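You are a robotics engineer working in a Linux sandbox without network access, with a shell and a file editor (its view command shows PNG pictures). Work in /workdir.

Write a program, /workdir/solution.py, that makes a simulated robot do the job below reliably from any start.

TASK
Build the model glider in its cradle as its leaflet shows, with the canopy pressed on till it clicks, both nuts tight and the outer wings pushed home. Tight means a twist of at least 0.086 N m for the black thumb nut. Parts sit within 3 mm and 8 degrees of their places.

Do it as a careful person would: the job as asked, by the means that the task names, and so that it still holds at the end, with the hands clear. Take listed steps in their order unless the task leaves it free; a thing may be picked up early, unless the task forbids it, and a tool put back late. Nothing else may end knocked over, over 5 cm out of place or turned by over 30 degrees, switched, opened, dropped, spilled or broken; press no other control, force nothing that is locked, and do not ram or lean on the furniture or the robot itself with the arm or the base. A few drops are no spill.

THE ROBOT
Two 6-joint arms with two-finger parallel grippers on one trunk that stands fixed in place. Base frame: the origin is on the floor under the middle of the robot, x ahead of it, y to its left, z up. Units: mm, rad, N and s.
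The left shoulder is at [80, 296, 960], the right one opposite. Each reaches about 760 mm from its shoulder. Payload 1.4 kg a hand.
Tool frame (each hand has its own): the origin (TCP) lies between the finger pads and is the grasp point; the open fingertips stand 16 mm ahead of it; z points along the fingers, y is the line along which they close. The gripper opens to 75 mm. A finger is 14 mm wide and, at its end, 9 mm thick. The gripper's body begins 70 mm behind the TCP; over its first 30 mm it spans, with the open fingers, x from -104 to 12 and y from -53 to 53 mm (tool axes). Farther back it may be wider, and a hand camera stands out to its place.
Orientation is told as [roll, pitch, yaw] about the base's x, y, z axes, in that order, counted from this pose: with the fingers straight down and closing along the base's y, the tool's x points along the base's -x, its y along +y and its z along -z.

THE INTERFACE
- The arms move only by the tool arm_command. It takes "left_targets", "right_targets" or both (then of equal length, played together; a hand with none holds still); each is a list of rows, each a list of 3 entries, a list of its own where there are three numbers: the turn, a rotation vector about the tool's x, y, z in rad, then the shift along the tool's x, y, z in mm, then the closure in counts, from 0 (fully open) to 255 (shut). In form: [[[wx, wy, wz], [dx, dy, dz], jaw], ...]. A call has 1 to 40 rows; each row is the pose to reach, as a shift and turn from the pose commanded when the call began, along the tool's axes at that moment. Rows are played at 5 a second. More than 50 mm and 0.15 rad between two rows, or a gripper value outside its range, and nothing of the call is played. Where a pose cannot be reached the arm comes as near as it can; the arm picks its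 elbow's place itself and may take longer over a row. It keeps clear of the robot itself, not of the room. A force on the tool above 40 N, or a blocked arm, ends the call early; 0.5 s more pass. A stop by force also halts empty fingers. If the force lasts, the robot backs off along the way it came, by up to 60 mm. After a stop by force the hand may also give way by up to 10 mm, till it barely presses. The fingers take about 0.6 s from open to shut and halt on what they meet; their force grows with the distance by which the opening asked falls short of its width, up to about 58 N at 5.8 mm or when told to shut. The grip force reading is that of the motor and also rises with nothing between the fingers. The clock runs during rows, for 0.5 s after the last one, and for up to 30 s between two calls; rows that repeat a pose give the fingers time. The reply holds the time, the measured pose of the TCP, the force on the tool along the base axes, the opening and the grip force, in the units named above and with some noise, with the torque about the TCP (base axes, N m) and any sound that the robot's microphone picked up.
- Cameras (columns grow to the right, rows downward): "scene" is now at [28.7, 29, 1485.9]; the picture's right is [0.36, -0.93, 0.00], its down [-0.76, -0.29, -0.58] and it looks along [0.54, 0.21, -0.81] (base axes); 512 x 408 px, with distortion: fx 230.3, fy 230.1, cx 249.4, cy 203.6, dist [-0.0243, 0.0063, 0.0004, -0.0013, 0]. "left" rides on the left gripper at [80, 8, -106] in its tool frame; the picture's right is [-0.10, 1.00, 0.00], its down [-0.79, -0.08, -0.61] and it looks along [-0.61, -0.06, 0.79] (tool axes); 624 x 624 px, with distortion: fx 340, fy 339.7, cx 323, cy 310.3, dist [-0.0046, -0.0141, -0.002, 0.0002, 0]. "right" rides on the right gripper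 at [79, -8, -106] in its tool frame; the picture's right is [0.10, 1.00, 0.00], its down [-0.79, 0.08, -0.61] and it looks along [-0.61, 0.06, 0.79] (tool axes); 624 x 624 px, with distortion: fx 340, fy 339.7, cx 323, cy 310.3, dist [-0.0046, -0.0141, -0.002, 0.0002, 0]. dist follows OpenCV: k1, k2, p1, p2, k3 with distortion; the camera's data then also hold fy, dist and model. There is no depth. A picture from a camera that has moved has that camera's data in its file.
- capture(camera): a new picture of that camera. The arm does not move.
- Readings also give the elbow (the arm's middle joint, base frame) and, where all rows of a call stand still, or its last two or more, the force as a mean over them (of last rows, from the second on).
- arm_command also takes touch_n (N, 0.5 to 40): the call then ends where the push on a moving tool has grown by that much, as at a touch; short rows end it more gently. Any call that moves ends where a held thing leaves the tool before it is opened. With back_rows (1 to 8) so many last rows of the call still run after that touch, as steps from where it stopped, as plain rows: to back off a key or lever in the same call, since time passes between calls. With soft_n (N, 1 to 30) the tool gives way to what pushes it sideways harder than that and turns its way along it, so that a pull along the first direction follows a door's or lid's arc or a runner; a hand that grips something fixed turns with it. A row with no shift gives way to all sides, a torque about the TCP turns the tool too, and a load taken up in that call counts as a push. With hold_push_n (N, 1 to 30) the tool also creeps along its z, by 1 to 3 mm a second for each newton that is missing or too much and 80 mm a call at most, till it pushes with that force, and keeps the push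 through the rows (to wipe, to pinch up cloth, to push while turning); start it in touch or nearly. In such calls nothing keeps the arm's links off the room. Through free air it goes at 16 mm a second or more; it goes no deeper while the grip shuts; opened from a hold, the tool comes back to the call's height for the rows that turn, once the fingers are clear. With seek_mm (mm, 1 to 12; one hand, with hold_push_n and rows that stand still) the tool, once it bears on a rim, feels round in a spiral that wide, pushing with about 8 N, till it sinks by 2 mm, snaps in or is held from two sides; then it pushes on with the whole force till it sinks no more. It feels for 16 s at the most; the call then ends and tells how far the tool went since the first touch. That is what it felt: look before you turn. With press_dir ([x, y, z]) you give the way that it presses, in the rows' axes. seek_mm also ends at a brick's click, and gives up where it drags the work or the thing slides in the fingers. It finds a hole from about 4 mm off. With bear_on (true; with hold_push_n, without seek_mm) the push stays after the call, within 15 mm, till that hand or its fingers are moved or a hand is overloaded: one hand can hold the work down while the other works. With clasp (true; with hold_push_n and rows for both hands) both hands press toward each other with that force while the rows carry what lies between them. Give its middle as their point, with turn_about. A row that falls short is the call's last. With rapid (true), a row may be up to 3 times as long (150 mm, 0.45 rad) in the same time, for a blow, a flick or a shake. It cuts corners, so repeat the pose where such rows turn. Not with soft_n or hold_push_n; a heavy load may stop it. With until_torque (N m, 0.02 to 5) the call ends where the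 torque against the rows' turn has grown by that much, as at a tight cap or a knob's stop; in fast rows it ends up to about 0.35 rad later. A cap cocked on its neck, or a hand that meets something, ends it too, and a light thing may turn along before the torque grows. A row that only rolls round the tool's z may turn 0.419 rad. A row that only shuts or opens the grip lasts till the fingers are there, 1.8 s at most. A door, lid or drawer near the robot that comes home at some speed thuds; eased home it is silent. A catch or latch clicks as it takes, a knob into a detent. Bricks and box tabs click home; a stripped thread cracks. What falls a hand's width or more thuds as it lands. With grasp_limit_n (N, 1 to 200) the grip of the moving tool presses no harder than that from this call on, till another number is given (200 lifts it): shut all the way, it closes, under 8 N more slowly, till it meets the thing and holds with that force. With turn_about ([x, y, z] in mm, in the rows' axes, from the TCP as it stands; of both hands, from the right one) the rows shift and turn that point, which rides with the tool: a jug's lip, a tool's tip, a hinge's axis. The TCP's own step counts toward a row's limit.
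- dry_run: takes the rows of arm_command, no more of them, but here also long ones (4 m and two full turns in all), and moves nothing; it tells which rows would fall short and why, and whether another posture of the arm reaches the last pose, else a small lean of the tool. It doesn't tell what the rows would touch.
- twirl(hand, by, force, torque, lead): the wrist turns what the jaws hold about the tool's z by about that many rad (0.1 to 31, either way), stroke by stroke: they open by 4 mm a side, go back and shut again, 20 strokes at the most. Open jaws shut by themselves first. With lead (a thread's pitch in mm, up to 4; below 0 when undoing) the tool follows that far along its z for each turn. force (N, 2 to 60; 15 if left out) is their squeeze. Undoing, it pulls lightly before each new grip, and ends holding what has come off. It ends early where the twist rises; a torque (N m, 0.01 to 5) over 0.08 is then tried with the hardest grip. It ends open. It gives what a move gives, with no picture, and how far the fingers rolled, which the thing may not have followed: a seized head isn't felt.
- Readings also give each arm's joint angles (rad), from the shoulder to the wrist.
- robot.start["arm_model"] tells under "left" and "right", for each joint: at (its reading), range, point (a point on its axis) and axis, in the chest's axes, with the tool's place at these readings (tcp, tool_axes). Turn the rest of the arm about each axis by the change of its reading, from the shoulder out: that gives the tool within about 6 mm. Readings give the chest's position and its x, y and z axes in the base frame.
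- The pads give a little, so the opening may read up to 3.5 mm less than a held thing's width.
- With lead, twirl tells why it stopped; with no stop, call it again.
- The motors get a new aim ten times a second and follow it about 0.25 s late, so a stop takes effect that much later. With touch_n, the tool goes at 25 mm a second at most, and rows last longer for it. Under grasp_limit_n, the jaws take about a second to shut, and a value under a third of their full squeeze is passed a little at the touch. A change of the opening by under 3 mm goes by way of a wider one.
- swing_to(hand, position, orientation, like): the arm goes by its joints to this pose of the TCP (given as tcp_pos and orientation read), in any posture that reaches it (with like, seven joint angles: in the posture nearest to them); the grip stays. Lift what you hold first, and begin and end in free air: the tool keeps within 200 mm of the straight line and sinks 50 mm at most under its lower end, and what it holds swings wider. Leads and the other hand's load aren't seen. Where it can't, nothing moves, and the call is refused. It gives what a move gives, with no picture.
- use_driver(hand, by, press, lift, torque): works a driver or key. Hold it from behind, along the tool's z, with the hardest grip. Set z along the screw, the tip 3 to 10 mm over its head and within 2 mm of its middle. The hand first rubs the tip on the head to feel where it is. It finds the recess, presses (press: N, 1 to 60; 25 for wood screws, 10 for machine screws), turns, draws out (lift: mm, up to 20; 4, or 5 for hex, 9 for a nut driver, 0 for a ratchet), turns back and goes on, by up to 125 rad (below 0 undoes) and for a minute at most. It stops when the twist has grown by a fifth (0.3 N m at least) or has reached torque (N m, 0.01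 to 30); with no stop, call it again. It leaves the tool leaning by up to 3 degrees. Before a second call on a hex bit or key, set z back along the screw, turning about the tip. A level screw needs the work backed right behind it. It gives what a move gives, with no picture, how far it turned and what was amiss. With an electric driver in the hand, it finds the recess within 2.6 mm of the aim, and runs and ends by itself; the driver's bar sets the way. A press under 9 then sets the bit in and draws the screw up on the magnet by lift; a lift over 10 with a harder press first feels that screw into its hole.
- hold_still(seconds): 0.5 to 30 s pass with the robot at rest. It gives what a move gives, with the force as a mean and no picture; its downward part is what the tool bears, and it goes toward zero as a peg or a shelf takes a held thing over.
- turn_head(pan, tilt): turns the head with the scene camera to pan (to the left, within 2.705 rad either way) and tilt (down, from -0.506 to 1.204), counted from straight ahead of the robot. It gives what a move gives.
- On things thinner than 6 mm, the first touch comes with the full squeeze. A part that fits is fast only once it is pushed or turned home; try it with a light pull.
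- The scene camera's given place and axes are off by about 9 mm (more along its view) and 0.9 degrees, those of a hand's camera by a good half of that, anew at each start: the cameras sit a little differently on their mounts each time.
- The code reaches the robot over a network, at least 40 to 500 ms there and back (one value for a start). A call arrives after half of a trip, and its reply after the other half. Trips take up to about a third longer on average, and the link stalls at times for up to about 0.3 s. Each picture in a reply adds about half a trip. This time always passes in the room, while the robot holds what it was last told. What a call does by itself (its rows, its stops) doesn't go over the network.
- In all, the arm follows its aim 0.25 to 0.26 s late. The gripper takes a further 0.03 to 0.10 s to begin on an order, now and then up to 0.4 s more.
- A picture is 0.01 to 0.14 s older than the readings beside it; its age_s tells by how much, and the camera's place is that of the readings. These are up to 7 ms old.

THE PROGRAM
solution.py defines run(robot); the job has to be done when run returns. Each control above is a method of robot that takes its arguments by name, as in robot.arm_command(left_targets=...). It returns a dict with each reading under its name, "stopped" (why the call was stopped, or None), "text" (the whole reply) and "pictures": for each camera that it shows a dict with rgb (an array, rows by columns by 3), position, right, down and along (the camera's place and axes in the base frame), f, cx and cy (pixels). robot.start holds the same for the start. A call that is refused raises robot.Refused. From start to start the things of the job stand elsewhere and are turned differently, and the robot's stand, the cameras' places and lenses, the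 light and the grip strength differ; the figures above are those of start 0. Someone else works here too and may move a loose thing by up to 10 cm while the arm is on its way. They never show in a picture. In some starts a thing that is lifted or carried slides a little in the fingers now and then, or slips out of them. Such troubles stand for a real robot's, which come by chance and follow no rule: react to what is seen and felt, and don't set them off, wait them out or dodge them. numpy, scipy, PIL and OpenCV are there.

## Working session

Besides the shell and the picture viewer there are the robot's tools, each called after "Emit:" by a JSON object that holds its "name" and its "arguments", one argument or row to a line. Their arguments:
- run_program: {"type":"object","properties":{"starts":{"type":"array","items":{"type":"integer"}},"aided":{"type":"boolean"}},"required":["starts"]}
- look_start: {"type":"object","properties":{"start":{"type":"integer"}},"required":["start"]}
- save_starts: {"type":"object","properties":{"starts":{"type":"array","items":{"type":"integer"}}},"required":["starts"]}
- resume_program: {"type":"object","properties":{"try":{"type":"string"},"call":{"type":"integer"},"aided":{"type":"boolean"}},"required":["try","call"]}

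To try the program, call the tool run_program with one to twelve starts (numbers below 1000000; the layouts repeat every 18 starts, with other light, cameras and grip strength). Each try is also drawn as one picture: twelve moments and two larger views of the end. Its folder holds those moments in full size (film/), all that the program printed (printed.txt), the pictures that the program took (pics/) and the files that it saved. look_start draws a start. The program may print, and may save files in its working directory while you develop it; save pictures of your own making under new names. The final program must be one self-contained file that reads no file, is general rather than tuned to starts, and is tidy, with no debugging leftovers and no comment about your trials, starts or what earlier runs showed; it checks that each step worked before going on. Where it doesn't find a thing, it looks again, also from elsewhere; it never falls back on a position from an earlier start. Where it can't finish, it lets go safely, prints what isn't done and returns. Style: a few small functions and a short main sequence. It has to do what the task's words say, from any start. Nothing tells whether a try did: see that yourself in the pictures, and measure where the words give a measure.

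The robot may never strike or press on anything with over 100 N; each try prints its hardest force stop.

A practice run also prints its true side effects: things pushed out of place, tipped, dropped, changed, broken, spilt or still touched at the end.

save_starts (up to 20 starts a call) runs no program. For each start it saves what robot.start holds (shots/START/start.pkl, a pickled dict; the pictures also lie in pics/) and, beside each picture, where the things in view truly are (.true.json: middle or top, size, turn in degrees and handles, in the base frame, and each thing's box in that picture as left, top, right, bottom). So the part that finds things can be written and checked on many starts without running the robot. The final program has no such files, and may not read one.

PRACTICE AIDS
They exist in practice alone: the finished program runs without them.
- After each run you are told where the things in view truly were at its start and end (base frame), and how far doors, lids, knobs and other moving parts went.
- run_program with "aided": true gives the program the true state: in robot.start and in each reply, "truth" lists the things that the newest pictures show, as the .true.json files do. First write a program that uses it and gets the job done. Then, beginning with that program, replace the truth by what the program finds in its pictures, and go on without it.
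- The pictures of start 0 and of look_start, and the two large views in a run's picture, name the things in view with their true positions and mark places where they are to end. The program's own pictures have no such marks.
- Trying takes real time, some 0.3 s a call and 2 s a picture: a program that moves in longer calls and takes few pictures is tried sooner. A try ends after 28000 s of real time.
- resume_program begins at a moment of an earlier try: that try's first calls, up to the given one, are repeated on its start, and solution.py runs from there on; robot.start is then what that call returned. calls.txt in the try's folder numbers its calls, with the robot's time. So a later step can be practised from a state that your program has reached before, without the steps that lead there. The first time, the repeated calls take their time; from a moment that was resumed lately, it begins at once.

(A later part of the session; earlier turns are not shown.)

```bash
cd /workdir && cat src/40_arm.py src/45_parts.py
```

```text
# ---------------------------------------------------------------- arms

DOWN = np.diag([-1.0, 1, -1])
LINKS, ELBOW_BEND, WRIST_TO_TCP = np.array([264, np.hypot(245, 60), 74]), np.arctan2(60, 245), np.array([44, 0, 166.35])
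LOWEST, HIGHEST = np.array([-2.5, -1.5, 0.4, -1.536, -1.536, -2.059]), np.array([2.5, 2.059, 3.05, 1.536, 1.536, 2.059])
# What the readings miss: the shoulder's shift, the joints' offsets, their flex and play under load, and the tool's seat.
ERROR_SPREAD = np.r_[20, 20, 5, 0.05, 0.012, 0.012, 0.03, 0.03, 0.03, 0.002, 0.002, 0.005, 0.005, [0.002] * 4, spread(0.7, 0.4)]
FRICTION = np.array([3, 8, 6, 6, 4, 3]) / 1000  # by this much each moving joint trails its command
STIFFNESS = np.array([80, 80, 80, 10, 10, 10]) * 1000  # N mm per rad
USUAL_ERRORS = np.r_[np.zeros(9), 0.001, 0.001, 0.005, 0.002, [0.002] * 4, np.zeros(6)]


class Trouble(Exception):
    """A step has not gone as it should."""


class OutOfReach(Trouble):
    """A move would take a joint past its limit, or has no clear way."""


def link_ends(joints):
    """Radius and height of the elbow, of the forearm's end and of the wrist, from the shoulder."""
    slopes = np.cumsum(joints[1:4]) - (0, ELBOW_BEND, 0)
    return 20 + np.cumsum(LINKS * np.sin(slopes)), np.cumsum(LINKS * np.cos(slopes))


def forward(joints):
    radius, height = link_ends(joints)
    turn = rz(joints[0]) @ ry(joints[1:4].sum() - np.pi) @ rx(joints[4]) @ rz(joints[5]) @ DOWN
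    return pose(rz(joints[0]) @ (radius[2], 0, height[2]) + turn @ WRIST_TO_TCP, turn)


def inverse(tool):
    """The joints for a pose of the tool, or for an array of poses. Out of reach, the elbow comes out beyond its limit."""
    turn = tool[..., :3, :3] @ DOWN
    x, y, z = np.moveaxis(tool[..., :3, 3] - tool[..., :3, :3] @ WRIST_TO_TCP, -1, 0)
    azimuth = np.arctan2(y, x)
    cos, sin = np.cos(azimuth)[..., None], np.sin(azimuth)[..., None]
    outward, sideways = cos * turn[..., 0, :] + sin * turn[..., 1, :], cos * turn[..., 1, :] - sin * turn[..., 0, :]
    slope = np.pi + np.arctan2(outward[..., 2], turn[..., 2, 2])
    radius, height = np.hypot(x, y) - 20 - LINKS[2] * np.sin(slope), z - LINKS[2] * np.cos(slope)
    stretch = (radius ** 2 + height ** 2 - LINKS[0] ** 2 - LINKS[1] ** 2) / (2 * LINKS[0] * LINKS[1])
    bend = np.arccos(stretch.clip(-1, 1))
    shoulder = np.arctan2(radius, height) - np.arctan2(LINKS[1] * np.sin(bend), LINKS[0] + LINKS[1] * np.cos(bend))
    elbow, lean, roll = bend + ELBOW_BEND, -np.arcsin(sideways[..., 2].clip(-1, 1)), np.arctan2(sideways[..., 0], sideways[..., 1])
    return np.stack([azimuth, shoulder, elbow, slope - shoulder - elbow, lean, roll], -1)


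def leeway(joints):
    return np.minimum(joints - LOWEST, HIGHEST - joints).min(-1)


def deflection(joints, errors):
    """How far the links stand from the joints' readings."""
    (elbow, forearm, wrist), slope = link_ends(joints)[0], joints[1:4].sum()
    hand = wrist + 66 * np.sin(slope) * np.cos(joints[4])
    load = 0.01 * np.array([1.2 * elbow + forearm + 1.2 * hand, forearm + 1.2 * hand - 2.2 * elbow,
                            1.2 * (hand - forearm), 55 * np.sin(joints[4]) * np.cos(slope)])
    return errors[3:9] + np.r_[0, errors[9:13] * load + errors[13:17] * np.tanh(load / 0.05), 0]


def separation(one, other, lever=100):
    """The distance between two poses in mm, a turn counted at the end of a lever."""
    return norm(to_step(inv(one) @ other) * (1, 1, 1, lever, lever, lever))


def steps_between(start, end, stride):
    """Evenly spaced joints from start to end, near enough to each other for rows."""
    steps = (to_step(inv(forward(a)) @ forward(b)) for a, b in pairwise(np.linspace(start, end, 5)))
    sweep = 4 * max(max(norm(step[:3]), 333 * norm(step[3:])) for step in steps)
    return list(np.linspace(start, end, int(sweep / stride) + 2)[1:])


class Arm(Thing):
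    """An arm with its hand and camera. Its pose is that of the fingers, corrected for what the readings miss."""

    def __init__(self, robot, name, side):
        super().__init__(name, hand_shape())
        self.robot, self.side, self.shoulder = robot, side, pose((60, 300 * side, 960))
        self.errors, self.sightings, self.jaw, self.load, self.clicked = USUAL_ERRORS.copy(), [], 0, None, False
        self.fingers = {side: Thing('finger', finger_shape(side), parent=self) for side in (1, -1)}
        self.take(robot.start)
        self.aim, self.picture = self.joints, None
        self.mount = self.rated_mount = inv(self.shoulder @ forward(self.joints)) @ camera_pose(robot.start['pictures'][name])

    @property
    def lag(self):
        """How far the joints trail their command, less what a nearly straight elbow makes of a small distance."""
        lag = self.aim - self.joints
        return lag - (lag[2] - np.clip(lag[2], -0.006, 0.006)) * np.array([0, -0.5, 1, -0.5, 0, 0])

    @property
    def holds(self):
        return self.width > 75 * (1 - self.jaw / 255) + 1.2

    def tool(self, joints, errors=None):
        errors = self.errors if errors is None else errors
        return pose(errors[:3]) @ self.shoulder @ forward(joints + deflection(joints, errors)) @ from_step(errors[17:])

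    def solve_roughly(self, tools):
        return inverse(inv(pose(self.errors[:3]) @ self.shoulder) @ tools @ from_step(-self.errors[17:])) - self.errors[3:9]

    def solve(self, tool):
        """The joints' readings at which the fingers truly have this pose."""
        rough = self.solve_roughly(tool)
        return rough + self.errors[3:9] - deflection(rough, self.errors)

    def take(self, reply):
        turn = Rotation.from_euler('xyz', reply[self.name + '_orientation']).as_matrix() @ DOWN
        self.read(pose(reply[self.name + '_tcp_pos'], turn))
        self.width = reply[self.name + '_width']
        for sound in re.findall('snap|click|pop', ' '.join(re.findall('heard:.*', reply['text']))):
            self.clicked = sound != 'pop'
        self.force, self.torque = np.array(reply[self.name + '_wrist_force']), np.array(reply[self.name + '_ft_torque'])  #dev
        for side, finger in self.fingers.items():
            finger.place = pose((0, side * self.width / 2, 0))
        return reply

    def order(self, control, **arguments):
        try:
            return self.take(control(**arguments))
        except self.robot.Refused as refusal:
            raise Trouble(f'the {self.name} arm refused a move: {refusal}') from refusal

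    def read(self, reading):
        self.joints = inverse(inv(self.shoulder) @ reading)
        self.place = self.tool(self.joints)

    def look(self):
        shot = self.robot.capture(camera=self.name)['pictures'][self.name]
        self.read(camera_pose(shot) @ inv(self.rated_mount))
        picture = Picture(shot, self.pose @ self.mount)
        picture.shot, picture.joints = shot, self.joints
        picture.cover([self, *self.fingers.values()])
        self.picture = picture
        return picture

    def find_fingers(self, shots):
        """Finds how the camera sits on the hand, from pictures of the open fingers."""
        pictures = [Picture(shot, self.mount) for shot in shots]
        one = Thing('finger', self.fingers[1].shape, self.fingers[1].place)
        other = Thing('finger', self.fingers[-1].shape, inv(one.place) @ self.fingers[-1].place, one)
        for shift in (5, 1):
            fit(pictures, one, spread(shift, 0.4), [one, other], self.mount)
        self.mount = self.fingers[1].place @ inv(one.pose) @ self.mount

    def calibrate(self, landmark):
        """Finds the errors that best explain where the camera has seen a fixed landmark."""
        def misses(scaled):
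            errors = USUAL_ERRORS + scaled * ERROR_SPREAD
            seen = [to_step(inv(landmark) @ self.tool(joints, errors) @ self.mount @ sighting) for joints, sighting in self.sightings]
            return np.r_[(np.array(seen) / spread(0.5, 0.15)).ravel(), scaled]
        scaled = least_squares(misses, (self.errors - USUAL_ERRORS) / ERROR_SPREAD, max_nfev=8).x
        self.errors = USUAL_ERRORS + scaled * ERROR_SPREAD
        self.place = self.tool(self.joints)

    def play(self, path, stride=40, **options):
        """Commands the joints through the path, and keeps track of where the command ends. False if a twist ended it."""
        if leeway(np.array(path)).min() < min(leeway(self.aim), 0):
            raise OutOfReach(f'the {self.name} arm cannot reach that far')
        path = [joints for start, end in pairwise([self.aim, *path]) for joints in steps_between(start, end, stride)]
        for first in range(0, len(path), 40):
            part, origin = path[first:first + 40], inv(forward(self.aim))
            rows = [[step[3:].tolist(), step[:3].tolist(), self.jaw] for step in (to_step(origin @ forward(joints)) for joints in part)]
            reply = self.order(self.robot.arm_command, **{self.name + '_targets': rows}, rapid=stride > 45, **options)
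            short = 'as far as the arm can' in reply['text']
            self.aim = self.joints if short or reply['stopped'] else part[-1]
            if short:
                self.renew_aim()
            if 'torque grew' in (reply['stopped'] or ''):
                return False
            if 'left the tool' in (reply['stopped'] or ''):
                self.lose_load()
            if short or reply['stopped']:
                raise Trouble(f'the {self.name} arm was stopped: {reply["stopped"] or "out of reach"}')
        return True

    def lose_load(self):
        if self.load:
            self.load.forget()
        self.load = None

    def follow(self, corners):
        """Moves through these joints' readings, in free air."""
        lag = FRICTION * np.tanh(np.diff([self.joints, *corners], axis=0) / 0.015)
        self.play(np.clip(np.array(corners) + lag, LOWEST + 0.005, HIGHEST - 0.005))
        if abs(self.lag).max() > 0.06:
            say('DIVERGED', fmt((self.aim - self.joints) * 1000, 0), loud=True)  #dev
            self.renew_aim()

    def line_to(self, goal, stride=15):
        """Moves the fingers straight to the goal."""
        step = to_step(inv(self.pose) @ goal)
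        shares = np.linspace(0, 1, int(separation(self.pose, goal, 330) / stride) + 2)[1:]
        path = np.array([self.solve(self.pose @ from_step(share * step)) for share in shares])
        kept = np.exp(-abs(path - self.joints) / 0.015)
        self.play(path + kept * self.lag + (1 - kept) * FRICTION * np.sign(path - self.joints))

    def poise(self, goal, way, within, tries=5):
        """Comes up to the goal along the way. Each move ends a little off by chance, so it is made anew till the readings agree."""
        end = self.solve(goal)
        back = self.solve(pose(-7 * way) @ goal) - end
        aim = end - FRICTION * np.tanh(back / 0.005)
        for _ in range(tries):
            self.play([aim + back, aim + back / 2, aim], 15)
            miss = (self.pose - goal)[:3, 3]
            note('poise', self, goal)  #dev
            if miss @ way < -7:
                raise Trouble(f'something is in the way of the {self.name} hand')
            if norm(np.cross(miss, way)) < within and abs(miss @ way) < 2 * within:
                break
            aim += (end - self.joints) * min(0.7, 0.02 / abs(end - self.joints).max())

    def glide(self, tools, stride=40, force=(0, 0, 0), **options):
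        """Takes the fingers through these poses, bearing with the force on what is there. False if a twist ended it."""
        levers = np.array([(forward(self.joints + 1e-4 * step) - forward(self.joints))[:3, 3] for step in np.eye(6)]) / 1e-4
        path = [self.solve(tool) + levers @ force / STIFFNESS for tool in tools]
        path = [joints for joints in path[:-1] if leeway(joints) > 0.01] + path[-1:]
        return self.play(path + FRICTION * np.tanh(np.diff([self.joints, *path], axis=0) / 0.001), stride, **options)

    def stir(self, centre, axes, force=(0, 0, 0)):
        """Goes twice round an ellipse with these half-axes, and back to its centre."""
        count = np.arange(1, 22)
        shifts = np.minimum(1, np.minimum(count, 21 - count) / 3)[:, None] * np.c_[np.cos(0.6 * count), np.sin(0.6 * count)] @ axes
        self.glide([pose(shift) @ centre for shift in shifts], force=force)

    def open_to(self, width):
        self.jaw = int(np.clip(round(255 * (1 - width / 75)), 0, 255))
        self.play([self.aim])

    def renew_aim(self):
        """Sets the command outright, which rows only ever change by steps."""
        self.aim = self.joints + np.clip(self.lag, -0.015, 0.015)
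        tool = self.shoulder @ forward(self.aim)
        turn = Rotation.from_matrix(tool[:3, :3] @ DOWN).as_euler('xyz')
        self.order(self.robot.swing_to, hand=self.name, position=tool[:3, 3].tolist(), orientation=turn.tolist())
# ---------------------------------------------------------------- the parts, how to hold them and where they go

Grip, Site = namedtuple('Grip', 'tool width cost'), namedtuple('Site', 'pose rest')
ACROSS, ALONG, AROUND = np.radians([0, 180]), np.radians([90, 270]), np.radians(np.arange(0, 360, 15))
LIFT = np.outer((0, 15, 50), UP)
DIHEDRAL, THREAD, PIN, TAIL_HOLE = 0.12, 5.5, 6.3, pose((-7.2, 0, 0))


def fingertips_at(x, y, floor, yaw, tilt):
    """The tool's pose with the pads about x and y and the fingertips down to the floor. The tilt is about the line of closing."""
    height = floor + 5 * np.cos(tilt) + 6 * abs(np.sin(tilt))
    return pose((x, y, height), rz(yaw) @ ry(-tilt) @ DOWN) @ pose((0, 0, -11))


def grips(shape, spots, yaws, tilt_cost):
    """Ways to hold a shape, at spots of (x, y, floor, cost)."""
    found, surface = [], np.vstack([shape.points, shape.skin])
    for (*spot, cost), yaw, tilt in product(spots, yaws, np.radians(range(-45, 66, 5))):
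        tool = fingertips_at(*spot, yaw, tilt)
        side, across, depth = apply(inv(tool), surface).T
        between = (side < 6) & (side > 0.87 * depth - 20.5) & (abs(depth) < 16)
        held, on_pads = across[between], across[between & (side > -6)]
        if np.ptp(held) < np.ptp(on_pads) + 4:
            found.append(Grip(tool @ pose((0, (held.min() + held.max()) / 2, 0)), np.ptp(held), cost + tilt_cost * tilt ** 2))
    return found


def swivel(angle):
    """A turn of the tailplane about the hole for its stud."""
    return TAIL_HOLE @ pose(turn=rz(angle)) @ inv(TAIL_HOLE)


class Socket(namedtuple('Socket', 'body seat depth way push')):
    """Where a part goes: its pose on the body, how deep it goes in along which of its own axes, and how far the hand pushes on."""

    @property
    def pose(self):
        return self.body.pose @ self.seat

    @property
    def inward(self):
        return self.pose[:3, :3] @ self.way

    def tool(self, arm, before, aside=0):
        """The tool's pose that holds the load so far before the seat. At the end of the arm's reach the load leans a little."""
        place = self.pose[:3, 3] - before * self.inward + aside
        tools = np.array([pose(place, ry(-lean) @ self.pose[:3, :3]) for lean in np.radians(range(8))]) @ inv(arm.load.place)
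        return tools[np.minimum(leeway(arm.solve_roughly(pose((4, 0, 0)) @ tools)), 0.04).argmax()]


class Part(Thing):
    """A part of the glider. Its seat is its place on the body that takes it; it goes in by its depth, along its way.
    It goes in just as well with any of its turns about the vertical, and at a pinch askew, to be twisted home later.
    It rests on its holder, if it has one, at that height."""

    def __init__(self, name, shape, body, seat, depth, spots, yaws=ACROSS,
                 turns=(0,), askew=(), holder=None, height=0, way=(0, 0, -1), push=6, dullness=1, roll=2, hole=None, clamps=None, squeeze=75, tilt_cost=1, falls=(np.eye(3),)):
        super().__init__(name, shape)
        self.grips = grips(shape, spots, yaws, tilt_cost)
        self.turns = np.array([pose(turn=rz(turn)) for turn in turns])
        self.seatings = np.array([*self.turns, *(raised(swivel(angle), PIN) for angle in askew)])
        self.body, self.seat, self.depth, self.way, self.hole, self.clamps = body, seat, depth, np.array(way, float), hole, clamps
        self.holder, self.upright = holder and Thing(name + "'s holder", holder), pose((0, 0, TABLE + height))
        self.push, self.dullness, self.roll, self.squeeze, self.falls = push, dullness, roll, squeeze, falls
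        self.rest, self.origin, self.grasped, self.hints = self.upright, None, None, []

    @property
    def lying(self):
        """Its pose, with the height and slant that its way of resting gives it."""
        shift = self.pose @ inv(self.rest)
        level = pose(turn=rz(heading(shift))) @ self.rest
        return pose((self.middle - apply(level, self.shape.middle)) * (1, 1, 0)) @ level

    @property
    def berth(self):
        return 4 * (self.name == 'pod' and self.parent is None)

    @property
    def on_holder(self):
        return self.holder is not None and self.rest is self.upright

    @property
    def engaged(self):
        """Whether it sticks in its socket, at least part of the way."""
        return norm((self.pose - self.goal)[:3, 3]) < self.depth + 4

    @property
    def slid(self):
        """Whether it has moved much in the fingers."""
        return separation(inv(self.grasped), inv(self.place), 30) > 6

    def standing(self, turn):
        """Its pose, turned so, with its middle over the origin and its lowest point level with it."""
        corners = self.shape.corners @ turn.T
        return pose(-np.r_[(turn @ self.shape.middle)[:2], corners[:, 2].min()], turn)

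    def forget(self):
        self.parent = self.place = None

    @property
    def goal(self):
        return (self.body.goal if self.body.parent is None and isinstance(self.body, Part) else self.body.pose) @ self.seat

    @property
    def entry(self):
        """Shifts from the goal that the hand passes through."""
        mouth = self.goal[:3, :3] @ self.way * -(self.depth + 12)
        return [*LIFT[:2], mouth, mouth + (0, 0, 25)]


def glider_parts(cradle):
    """The parts in the order of the leaflet."""
    def by_chord(rear, spans, shallow):
        spots = [(rear, y, floor, abs(y) / 40 + cost) for y, (floor, cost) in product(spans, ((-3, 0), (0.9, shallow)))]
        return dict(spots=spots, yaws=ALONG, height=18, push=4.5)

    def nut(name, plate, x, z):
        return Part(name, nut_shape(), fuselage, pose((x, 0, z + THREAD)), 3.5, [(0, 0, 1.3, 0)], AROUND,
                    turns=AROUND, push=3.5, hole=pose(), clamps=plate, squeeze=3)

    def wing(colour, side):
        rails = [box(-30, 30, side * y0, side * y1, -18, top) for y0, y1, top in ((13, 133, -12), (19, 27, 0), (119, 127, 0))]
        spots = [(28, side * y, floor, cost) for y, floor, cost in ((10, -3, 0), (38, -3, 0.5), (60, -3, 1), (38, 1, 1.5), (10, 1, 1.5), (60, 1, 2))]
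        return Part(colour + ' wing', wing_shape(colour, side), centre, pose((0, side * 45.6, -0.3), rx(side * DIHEDRAL)), 25, spots, ALONG,
                    holder=Shape([('', rail) for rail in rails]), height=18, way=(0, -side, 0), push=9)

    fuselage = Part('fuselage', fuselage_shape(), cradle, pose((4.6, 0, 29.8)), 9.5, [(20, 0, 13, 0), (-5, 0, 13, 0.5), (-25, 0, 13, 1)],
                    holder=trestle_shape(), height=16)
    centre = Part('wing centre', centre_shape(), fuselage, pose((29.5, 0, 45.7)), 17.5,
                  holder=rack_shape(-41, 130, 50, 30), **by_chord(28, (20, -20, 40, -40), 2))
    parts = [fuselage,
             Part('battery', battery_shape(), fuselage, pose((-34.65, 0, 15.7)), 14, [(0, 0, 16.5, 0)], turns=ACROSS),
             Part('weight', weight_shape(), fuselage, pose((-68.6, 0, 16.2)), 13.5, [(0, 0, 16.5, 0)], AROUND, turns=AROUND),
             Part('canopy', canopy_shape(), fuselage, pose((-50, 0, 29.8)), 11, [(8, 0, 2.5, 0)], push=10),
             Part('tailplane', tailplane_shape(), fuselage, pose((182.25, 0, 31.5)), 13.5, holder=rack_shape(-128, 43, 50, 30),
                  hole=TAIL_HOLE, askew=np.outer((0.35, 0.6, 0.85, 1.1), (1, -1)).flat, **by_chord(21, (0, 7, -7), 0.6)),
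             centre, nut('wing nut', 'wing centre', 19.3, 55.7), nut('tail nut', 'tailplane', 175.05, 37.3),
             Part('fin', fin_shape(), fuselage, pose((216.9, 0, 31.5)), 11, [(8, 0, 22, 0), (13, 0, 35, 0.2), (3, 0, 22, 0.5), (7, 0, 35, 0.6), (11, 0, 42, 0.9)], holder=stand_shape(), height=20),
             Part('pod', pod_shape(), fuselage, pose((74.1, 0, 33.7)), 12, [(-1, 0, 42, 0)], dullness=1.25, roll=7, tilt_cost=3),
             wing('green', 1), wing('red', -1)]
    return {part.name: part for part in parts}


def fixtures(cradle):
    """What the hands keep clear of besides the parts: the leaflet, the other kits on the table, and the robot's trunk."""
    blocks = {'leaflet': apply(pose((227, 0, 0), ry(0.64)), box(0, 60, -135, 255, 0, 340)), 'building board': box(-125, 90, 415, 800, 0, 20),
              'other kits': box(-130, 300, 465, 800, 0, 55)}
    found = [Thing(name, Shape([('white', block)]), cradle.pose) for name, block in blocks.items()]
    return [*found, Thing('trunk', Shape([('black', box(-200, 130, -380, 380, 600, 1060))]), pose())]
```

```bash
cd /workdir && cat src/50_bench.py src/55_plan.py
```

```text
# ---------------------------------------------------------------- the bench: what is where, and ways between

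SURE, LIKELY = 0.95, 0.72  # what a find must be worth to end a search, and to count at all
SIGHT = np.array([-0.22, 0, 0.975])


def gaps(bodies, obstacles, most):
    """How near shapes at poses come to the table and to each obstacle."""
    found = np.full(1 + len(obstacles), float(most))
    for shape, where in bodies:
        found[0] = min(found[0], apply(where, shape.corners)[:, 2].min() - TABLE)
        for k, thing in enumerate(obstacles, 1):
            between, far = inv(thing.pose) @ where, most + thing.berth
            if thing.shape.gap(apply(between, shape.middle)[None], shape.radius + far) < shape.radius + far:
                gap = min(thing.shape.gap(apply(between, shape.probes), far), shape.gap(apply(inv(between), thing.shape.probes), far))
                found[k] = min(found[k], gap - thing.berth)
    return found


def hand_at(arm, tool, width):
    return [(arm.shape, tool)] + [(finger.shape, tool @ pose((0, side * width / 2, 0))) for side, finger in arm.fingers.items()]


def is_hidden(point, camera, obstacles):
    return any(thing.shape.hides(apply(inv(thing.pose), [point]), apply(inv(thing.pose), camera[:3, 3]), 2)[0] for thing in obstacles)


class Bench:
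    """The robot's arms and all that is known to be on the table."""

    def __init__(self, robot):
        self.robot = robot
        self.arms = [Arm(robot, 'left', 1), Arm(robot, 'right', -1)]
        self.cradle = Thing('cradle', cradle_shape())
        self.parts, self.fixtures, self.stand_place = glider_parts(self.cradle), [], None

    @property
    def things(self):
        holders = [part.holder for part in self.parts.values() if part.holder]
        return [thing for thing in (self.cradle, *self.parts.values(), *holders) if thing.place is not None]

    def nearest_arm(self, point):
        return min(self.arms, key=lambda arm: norm(arm.pose[:3, 3] - point))

    def obstacles(self, *ignored):
        return [thing for thing in self.things if not any(thing.rides_on(other) for other in ignored)] + self.fixtures

    def clearance(self, arm, joints):
        tool = arm.tool(joints)
        load = [(arm.load.shape, tool @ arm.load.place)] if arm.load else []
        return gaps(hand_at(arm, tool, arm.width) + load, self.obstacles(arm), 25).min()

    def travel(self, arm, end):
        """Takes the arm to these joints by the lowest clear way, with the other arm out of it."""
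        for other in self.arms:
            if other is not arm and abs(other.joints - self.parking(other)).max() > 0.1 and not other.load:
                self.travel_alone(other, self.parking(other))
        self.travel_alone(arm, end)

    def travel_alone(self, arm, end):
        if leeway(end) < 0:
            raise OutOfReach(f'the {arm.name} arm cannot reach that far')
        wanted, ways = min(self.clearance(arm, arm.joints), self.clearance(arm, end)) - 2, []
        for lift in [*np.outer((0, 0.08, 0.16, 0.28, 0.45), (0, 1, 0, 0, 0, 0)), *np.outer((0.15, 0.3, 0.5), (0, 1, -0.9, 0, 0, 0))]:
            corners = [arm.joints - lift, end - lift, end] if lift.any() else [end]
            path = [joints for start, stop in pairwise([arm.joints, *corners]) for joints in steps_between(start, stop, 25)]
            ways.append((min(self.clearance(arm, joints) for joints in path), corners))
            if ways[-1][0] >= wanted:
                break
        clear, corners = max(ways, key=lambda way: way[0])
        if clear < min(wanted, 4):
            raise OutOfReach(f'the {arm.name} arm has no clear way')
        arm.follow(corners)

    @staticmethod
    def parking(arm):
        return np.array([arm.side * 0.9, 0.0, 1.6, 1.3, 0, 0])

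    def views(self, arm, point, distance):
        """Joints at which the camera has the point in the open part of its picture, the plainest views first."""
        azimuth, found = np.arctan2(*(point - arm.shoulder[:3, 3])[1::-1]), []
        for turn, lean, tilt in product(np.radians([0, 40, -40, 80, -80]), np.radians([0, 20, -20, 40, -40]), np.radians(np.arange(-15, 61, 15))):
            tool = pose(point, rz(azimuth + turn) @ rx(lean) @ ry(-tilt) @ DOWN) @ pose(-arm.mount[:3, 3] - distance * SIGHT)
            joints = arm.solve(tool)
            if leeway(joints) > 0.15 and tool[2, 3] > TABLE + 130 and self.clearance(arm, joints) >= 25:
                found.append((tilt ** 2 + lean ** 2 + 0.2 * turn ** 2, joints))
        return [joints for _, joints in sorted(found, key=lambda view: view[0])]

    def tour(self, arm, views):
        """Yields a picture from each of these views that the arm can get to."""
        for view in views:
            with suppress(OutOfReach):
                self.travel(arm, view)
                yield arm.look()

    def look_around(self, arm, point, blockers, count):
        """Takes a picture from where the arm is, and then, one by one, so many from other places. Yields whether the arm has moved."""
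        arm.look()
        yield False
        views = [view for view in self.views(arm, point, 250) if not is_hidden(point, arm.tool(view) @ arm.mount, blockers)]
        for _ in islice(self.tour(arm, views[::max(1, min(4, len(views) // count))]), count):
            yield True

    def search(self, picture, thing, rest, sigma, rider=None):
        """Looks for the thing, with what may come with it, all over a picture. Returns what the best find is worth, and its pose."""
        def find(guess):
            trial = Thing(thing.name, thing.shape, guess)
            riders = [Thing('rider', *rider, trial)] if rider else []
            for scale in (1, 0.5):
                support = fit([picture], trial, sigma * scale, [trial, *riders, *others], pose(trial.middle, rz(heading(guess @ inv(rest)))))
            shown = picture.shows(apply(trial.pose, thing.shape.skin), others).mean()
            apart = all(other.shape.gap(apply(inv(other.pose), trial.middle[None]), 3) > 2 for other in others + self.fixtures if 'holder' not in other.name)
            return apart * (support + colour_scores(picture, thing.shape, trial.pose[None])[0] / 2) * min(1, 0.35 + shown) * (shown > 0.45), trial.pose

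        others = [other for other in self.things if not other.rides_on(thing) and other is not getattr(thing, 'holder', None)]
        worth, where = max([(0, None), *map(find, guesses(picture, thing.shape, rest, others))], key=lambda found: found[0])
        if worth < 0.45:
            return worth, where
        middle, turns = pose(apply(where, thing.shape.middle)), (np.pi,) if worth > SURE else (np.pi, 0.5, -0.5, 1.1, -1.1, 2.6, -2.6)
        return max([(worth, where), *(find(middle @ pose(turn=rz(turn)) @ inv(middle) @ where) for turn in turns)], key=lambda found: found[0])

    def find_cradle(self):
        shot = self.robot.start['pictures']['scene']
        for pan in (0, 0.4, -0.4, None):
            worth, where = self.search(Picture(shot, camera_pose(shot)), self.cradle, pose((0, 0, TABLE)), spread((6, 6, 1), (0.5, 0.5, 3)))
            if worth > 0.9:
                self.cradle.place = self.cradle.anchor = pose((*where[:2, 3], TABLE), rz(heading(where)))
                self.fixtures = fixtures(self.cradle)
                return
            if pan is None:
                raise Trouble('the cradle was not found')
            for arm in self.arms:
                self.travel_alone(arm, self.parking(arm))
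            self.robot.turn_head(pan=pan, tilt=1.0)
            shot = self.robot.capture(camera='scene')['pictures']['scene']

    def sight_cradle(self, picture, unsure):
        """Where a picture shows the cradle, and how sure that is."""
        home, finds = self.cradle.anchor, [(0, None)]
        for guess in [home, *(guesses(picture, self.cradle.shape, pose((0, 0, TABLE)), [], 3) if unsure > 0.2 else [])]:
            trial = Thing('cradle', self.cradle.shape, guess)
            for sigma in (spread(3 + 9 * unsure, 0.5 + 2 * unsure), spread(2 + 4 * unsure, 0.7 + unsure), spread(2, 0.7)):
                support = fit([picture], trial, sigma, [trial])
            if separation(trial.pose, home, 250) < 25 + 70 * unsure:
                finds.append((support, trial.pose))
        return max(finds, key=lambda find: find[0])

    def calibrate(self, arm):
        """Looks at the cradle from very different postures, to learn how far the arm's readings are off."""
        shots = [self.robot.start['pictures'][arm.name]]
        arm.find_fingers(shots)
        views = self.views(arm, apply(self.cradle.pose, (60, 0, 10)), 310)
        chosen = views[:1]
        for _ in range(16):
            chosen.append(max(views, key=lambda view: min(norm((view - old) * (1, 1, 1, 1, 1.5, 0.6)) for old in chosen)))
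        for picture in self.tour(arm, chosen):
            shots.append(picture.shot)
            support, where = self.sight_cradle(picture, 0.5 ** len(arm.sightings))
            if support: show(self, Thing('cradle', self.cradle.shape, where), [picture], self.cradle.anchor, support)  #dev
            if support > 0.62:
                arm.sightings.append((picture.joints, inv(picture.camera) @ where))
                arm.calibrate(self.cradle.anchor)
            if len(arm.sightings) == 6:
                break
        if len(arm.sightings) < 4:
            raise Trouble(f'the {arm.name} camera does not make out the cradle')
        arm.find_fingers(shots)
        arm.calibrate(self.cradle.anchor)

    def spot(self, picture, part, least):
        """Looks for a loose part all over a picture, and notes where it is, if the find is worth more than the least. Returns that worth, or else 0."""
        def find(rest, slant, in_holder=None):
            sigma, rider = spread((4, 4, 1 + slant), (0.3 + slant, 0.3 + slant, 5)), part.holder and in_holder is not None and (part.holder.shape, in_holder)
            worth, where = self.search(picture, part, rest, sigma, rider)
            return worth * (1 - slant / 50), where, where if slant else rest, in_holder

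        finds = [find(part.upright, 0, pose(-np.array(slot))) for slot in [(0, 0, 0), SPARE_SLOT][:1 + (part.name == 'fin')]]
        if part.grasped is not None:
            finds += [find(pose((0, 0, TABLE + slant)) @ part.standing(turn), slant) for turn, slant in product(part.falls, (0, 7))]
        worth, where, rest, in_holder = max(finds, key=lambda found: found[0])
        if worth > 0.6: show(self, Thing(part.name, part.shape, where), [picture], where, worth)  #dev
        if worth * part.dullness > 0.55:
            part.hints.append((worth, where[:3, 3]))
        worth = worth and worth * part.dullness * np.interp(norm(where[:3, 3] - picture.eye), (400, 550), (1, 0.7))
        if worth <= least:
            return 0
        part.rest, part.place = rest, where
        if part.on_holder and (part.origin is None or part.name == 'fin'):
            part.holder.place = part.lying @ in_holder
        return worth

    def survey(self, parts):
        """Looks over the table, from one place after another, and closer wherever a part may have shown, until all are found for sure or all has been seen twice."""
        def look_at(point, distance, choice):
            for arm in sorted(self.arms, key=lambda arm: -arm.side * point[1]):
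                for picture in self.tour(arm, self.views(arm, point, distance)[choice:choice + 3]):
                    best.update({part: self.spot(picture, part, best[part]) or best[part] for part in parts if best[part] < SURE})
                    return

        best = dict.fromkeys(parts, LIKELY)
        for part in parts:
            part.forget()
            part.hints = []
        spots = [(80, -170), (80, 140), (60, 330), (60, -300), (190, 280), (0, 0), (190, -200), (-50, 230), (-50, -180), (-100, 340)]
        for choice in (0, 4):
            for point in apply(self.cradle.pose, [(x, y, 0) for x, y in spots]):
                if min(best.values()) < 0.85:
                    look_at(point, 330, choice)
            for part, rank in product(parts, range(3)):
                if best[part] < SURE and part.hints:
                    part.hints.sort(key=lambda hint: hint[0])
                    look_at(part.hints.pop()[1], 250, choice + 3 * rank)
        say('SURVEY', ' '.join('%s %.2f' % (part.name[:6], best[part]) for part in parts if best[part] < 1.1), loud=True)  #dev
        if any(part.place is None for part in parts):
            raise Trouble(' and '.join(f'the {part.name}' for part in parts if part.place is None) + ' could not be found')
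# ---------------------------------------------------------------- choosing arm and grip

Plan = namedtuple('Plan', 'cost arm grip goal')
ROOM = 8  # by this much the jaws stand wider than what they are to take
AWKWARD = 5.6  # a plan that costs more is worth a detour


def strain(arm, tools, way):
    """For poses of the tool, a cost for how near the joints come to their limits."""
    least = np.min([leeway(arm.solve_roughly(pose(shift) @ tools)) for shift in way], axis=0)
    return np.where(least > 0.04, 0.1 / np.maximum(least, 0.04), np.inf)


def crowding(arm, tool, width, way, obstacles, weights=1):
    """A cost for how near the hand comes to the table and the obstacles on its way."""
    nearest = 10
    for shift in way:
        nearest = np.minimum(nearest, gaps(hand_at(arm, pose(shift) @ tool, width + ROOM), obstacles, 10))
        if nearest.min() < 0.8:
            return np.inf
    return (weights * (10 - nearest) ** 2).sum() / 100


def hindrance(arm, part, grip, where, way, obstacles):
    """The crowding of the hand that has the part there. What the part does not rest on is known less well, and counts for more."""
    near = [thing for thing in obstacles if thing.shape.gap(apply(inv(thing.pose), (where @ grip.tool)[None, :3, 3]), 220) < 220]
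    weights = np.array([1, 1, *(1 if way is not LIFT or (part.holder and 'holder' in thing.name) else 4 for thing in near)])
    return crowding(arm, where @ grip.tool, grip.width, way, [Thing(part.name, part.shape, where), *near], weights)


def can_bring(bench, arm, where, way):
    """Whether the hand has the reach and the room to bring its load there, as it now sits in the fingers."""
    grip = Grip(inv(arm.load.place), arm.width, 0)
    return strain(arm, where @ grip.tool, way) + hindrance(arm, arm.load, grip, where, way, bench.obstacles(arm)) < np.inf


def best_plan(arms, part, start, ends, entry, obstacles):
    """The best arm and grip with which the part can be taken at the start and brought to one of the ends, or None."""
    def room(arm, grip, where, way):
        key = tuple((where @ grip.tool).round(1).flat)
        if key not in known:
            known[key] = hindrance(arm, part, grip, where, way, obstacles)
        return known[key]

    tools = np.array([grip.tool for grip in part.grips])
    costs = np.array([strain(arm, start @ tools, LIFT) + strain(arm, ends[:, None] @ tools, entry) for arm in arms])
    costs += np.add.outer([(end[2, 3] > ends[0, 2, 3] + 3) * (1.5 + abs(heading(end))) for end in ends], [grip.cost for grip in part.grips])
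    known, best = {}, Plan(np.inf, None, None, None)
    for a, e, g in zip(*np.unravel_index(np.argsort(costs, axis=None), costs.shape)):
        arm, grip, cost = arms[a], part.grips[g], costs[a, e, g]
        if cost >= best.cost or (best.arm and len(known) > 100):
            break
        cost += room(arm, grip, start, LIFT)
        cost += cost < best.cost and is_hidden(apply(start, part.shape.middle), raised(start @ grip.tool @ arm.mount, 30), obstacles)
        if cost < best.cost and cost + room(arm, grip, ends[e], entry) < best.cost:
            best = Plan(cost + room(arm, grip, ends[e], entry), arm, grip, ends[e])
    return best if best.arm else None


def when_due(bench, part):
    """The obstacles as they will stand when it is the part's turn."""
    parts, fin = list(bench.parts.values()), bench.parts['fin']
    earlier = [other for other in parts[:parts.index(part)] if other.parent is None]
    spare = [Thing('fin', fin.shape, fin.holder.pose @ pose(SPARE_SLOT))] if parts.index(part) < parts.index(fin) else []
    return bench.obstacles(part, *earlier) + spare + [Thing(other.name, other.shape, other.goal) for other in earlier]


def free_spots(bench, part):
    """A few roomy spots on the table."""
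    others, spots, chosen = bench.obstacles(part) + when_due(bench, part), [], []
    for x, y in product(range(-60, 141, 20), range(-260, 381, 20)):
        spot = apply(bench.cradle.anchor, (x, y, 0))
        room = min(other.shape.distance(apply(inv(other.pose), [spot + (0, 0, 10)]))[0] for other in others)
        if abs(y) > 100 and room > part.shape.radius + 12:
            spots.append((abs(spot[0] - 400) + abs(spot[1] - 200) / 2 - 3 * min(room, 80), spot))
    for _, spot in sorted(spots, key=lambda item: item[0]):
        if len(chosen) < 3 and all(norm(spot - other) > 70 for other in chosen):
            chosen.append(spot)
    return chosen


def stopovers(bench, part):
    """Poses to which the part can be moved, to be taken anew."""
    if part.name == 'fin':
        nudged = [pose((x, y, 0)) @ bench.stand_place for x, y in ((0, 22), (-24, 24), (-34, 0), (0, 35), (24, 24), (0, -22))]
        return [part.holder.pose @ pose(SPARE_SLOT)] + [
            where for where in nudged if gaps([(part.holder.shape, where)], bench.obstacles(part, part.holder), 5)[1:].min() > 2]
    if part.name == 'tailplane' and part.on_holder:
        shifts = product(np.radians((-22, 22, -35, 35, -46, 46, -55, 55)), ((0, 0, 0), (-10, 0, 0), (10, 0, 0)))
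        others = bench.obstacles(part, part.holder, bench.parts['wing centre'].holder)
        places = [part.holder.pose @ pose(turn=rz(yaw)) @ pose(shift) for yaw, shift in shifts]
        return [where for where in places if gaps([(part.shape, where)], others, 5)[1:].min() > 4]
    spots = [] if part.name == 'fuselage' else free_spots(bench, part)
    return [pose(spot, rz(yaw)) @ pose(part.shape.middle * (-1, -1, 0)) for spot, yaw in product(spots, np.radians([0, 45, -45, 90, -90]))]


def plan_stopover(bench, part, in_the_way):
    """If the part is in the way, or cannot go to its seat well from where it is: a plan that takes it to a better place."""
    later, dragged = when_due(bench, part), part.name == 'tailplane' and part.on_holder
    overhung = not part.holder and gaps([(part.shape, raised(part.lying, height)) for height in (25, 50)], later, 5)[1:].min() < 5
    direct = not (overhung or in_the_way) and best_plan(bench.arms, part, part.lying, part.goal @ part.seatings, part.entry, later)
    if direct and direct.cost < (2.2 if part.name == 'fin' else AWKWARD if part.on_holder else 4.5):
        return None
    best, least = None, direct.cost - 0.5 if direct else np.inf
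    for tried, stopover in enumerate(stopovers(bench, part)):
        first = Plan(0, None, None, stopover) if dragged else best_plan(bench.arms, part, part.lying, stopover @ part.turns, LIFT, bench.obstacles(part))
        second = first and first.cost < least and best_plan(bench.arms, part, stopover, part.goal @ part.seatings, part.entry, later)
        if second and max(first.cost, second.cost) < least:
            best, least = first, max(first.cost, second.cost)
        if least < (4.8 if dragged else 2.7 + 0.2 * tried):
            break
    return best


def plan_wrench(bench, plate, goal):
    """A plan to straddle the tailplane slantwise with the open fingers, and so to turn it on its rails as far toward the goal as may be, or None."""
    step, obstacles, plans = to_step(inv(plate.lying) @ goal), bench.obstacles(plate), []
    skews = np.sign(step[5]) * np.r_[0.58, 0.7, np.linspace(0.82, 0.82 + abs(step[5]), 9)]
    for arm, yaw, tilt in product(bench.arms, ALONG, np.radians(range(0, 56, 5))):
        tools = [fingertips_at(0, 0, 1.5, yaw + skew, tilt) for skew in skews]
        costs = strain(arm, plate.lying @ tools, LIFT)
        costs += [cost < np.inf and crowding(arm, plate.lying @ tool, 75 - ROOM, LIFT[:2], obstacles) for tool, cost in zip(tools, costs)]
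        for share, cost in zip(np.arange(1, 9) / 8, np.maximum.accumulate(costs)[3:]):
            plans.append(Plan(cost + tilt ** 2 - 5 * share, arm, Grip(tools[0], 75 - ROOM, 0), plate.lying @ from_step(share * step)))
    plan = min(plans, key=lambda plan: plan.cost)
    return plan if plan.cost < np.inf else None


def plan_poke(bench, plate, poses):
    """The arm, and poses of its tool, that push the tailplane through these poses, with the shut fingers on its leading edge."""
    side, obstacles, best = -np.sign(heading(inv(poses[0]) @ poses[-1])), bench.obstacles(plate), (np.inf, None, None)
    for arm, span, height, yaw, tilt in product(bench.arms, (44, 52), (3, 9), np.radians(range(-45, 46, 15)), np.radians(range(20, 56, 7))):
        edge = np.array([0.24 * span - 24.2, side * span, height])
        points = [apply(poses[0], edge + (-10, 2 * side, 0)), *(apply(where, edge) for where in poses)]
        tools = np.array([pose(point, rz(yaw) @ ry(-tilt) @ DOWN) @ pose((13.8, 0, -7.7)) for point in points])
        cost = strain(arm, tools, LIFT).max() + (tilt - 0.7) ** 2 + 0.3 * yaw ** 2 + height / 10 + span / 40
        cost += cost < best[0] and crowding(arm, tools[0], -ROOM, LIFT, [plate, *obstacles])
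        cost += cost < best[0] and max(crowding(arm, tool, -ROOM, LIFT[:1], obstacles) for tool in tools[::-5])
        best = (cost, arm, tools) if cost < best[0] else best
    if not best[1]:
        raise OutOfReach(f'neither arm can push the {plate.name} round')
    say('POKE', best[1].name, '%.1f' % best[0], fmt(to_step(inv(poses[0]) @ best[2][1] @ pose((-13.8, 0, 7.7), DOWN)) * (1, 1, 1, 57, 57, 57), 0), loud=True)  #dev
    return best[1:]


def plan_press(bench, plate, start, end):
    """A plan to press on the tailplane with a fingertip on either side of its stud, and to twist it between these angles."""
    pressed = copy(plate)
    pressed.grips = [Grip(TAIL_HOLE @ fingertips_at(0, 0, 7.5, yaw, tilt), 30 - ROOM, (tilt - 0.3) ** 2 + 3 * yaw ** 2)
                     for yaw, tilt in product(np.radians(range(-40, 41, 10)), np.radians(range(10, 61, 5)))]
    plan = best_plan(bench.arms, pressed, plate.goal @ swivel(start), (plate.goal @ swivel(end))[None], LIFT, bench.obstacles(plate))
    if not plan:
        raise Trouble(f'neither arm can press on the {plate.name}')
    return plan


def plan_strokes(bench, nut):
    """The arm, and poses of the tool in the seated nut's frame, for the longest clockwise stroke that is within reach and clear."""
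    obstacles, runs = bench.obstacles(nut), []
    turns = np.array([pose(turn=rz(angle)) for angle in np.arange(2.6, -2.6, -0.1)])
    for arm, grip in product(bench.arms, nut.grips):
        if abs(heading(grip.tool[:3, :3] @ DOWN)) < 0.01 and grip.tool[2, 0] < 0.01:
            tool = raised(grip.tool, np.interp(-grip.tool[2, 0], (0.35, 0.7), (4.5, 2.7)))
            tools = raised(nut.goal, -THREAD) @ turns @ tool
            costs = np.where(arm.solve_roughly(tools)[:, 2] > 0.72, strain(arm, tools, LIFT[:2]), np.inf)
            costs = [cost + crowding(arm, raised(at, -1.5), grip.width, LIFT[:1], obstacles) if cost < 2 else np.inf for at, cost in zip(tools, costs)]
            for first, count in product(range(len(turns)), range(6, 25)):
                if first + count <= len(turns):
                    runs.append((grip.cost + max(costs[first:first + count]) + 60 / count, arm, turns[first:first + count] @ tool))
    cost, arm, stroke = min(runs, key=lambda run: run[0])
    if cost == np.inf:
        raise Trouble(f'the {nut.name} cannot be turned')
    return arm, stroke
```

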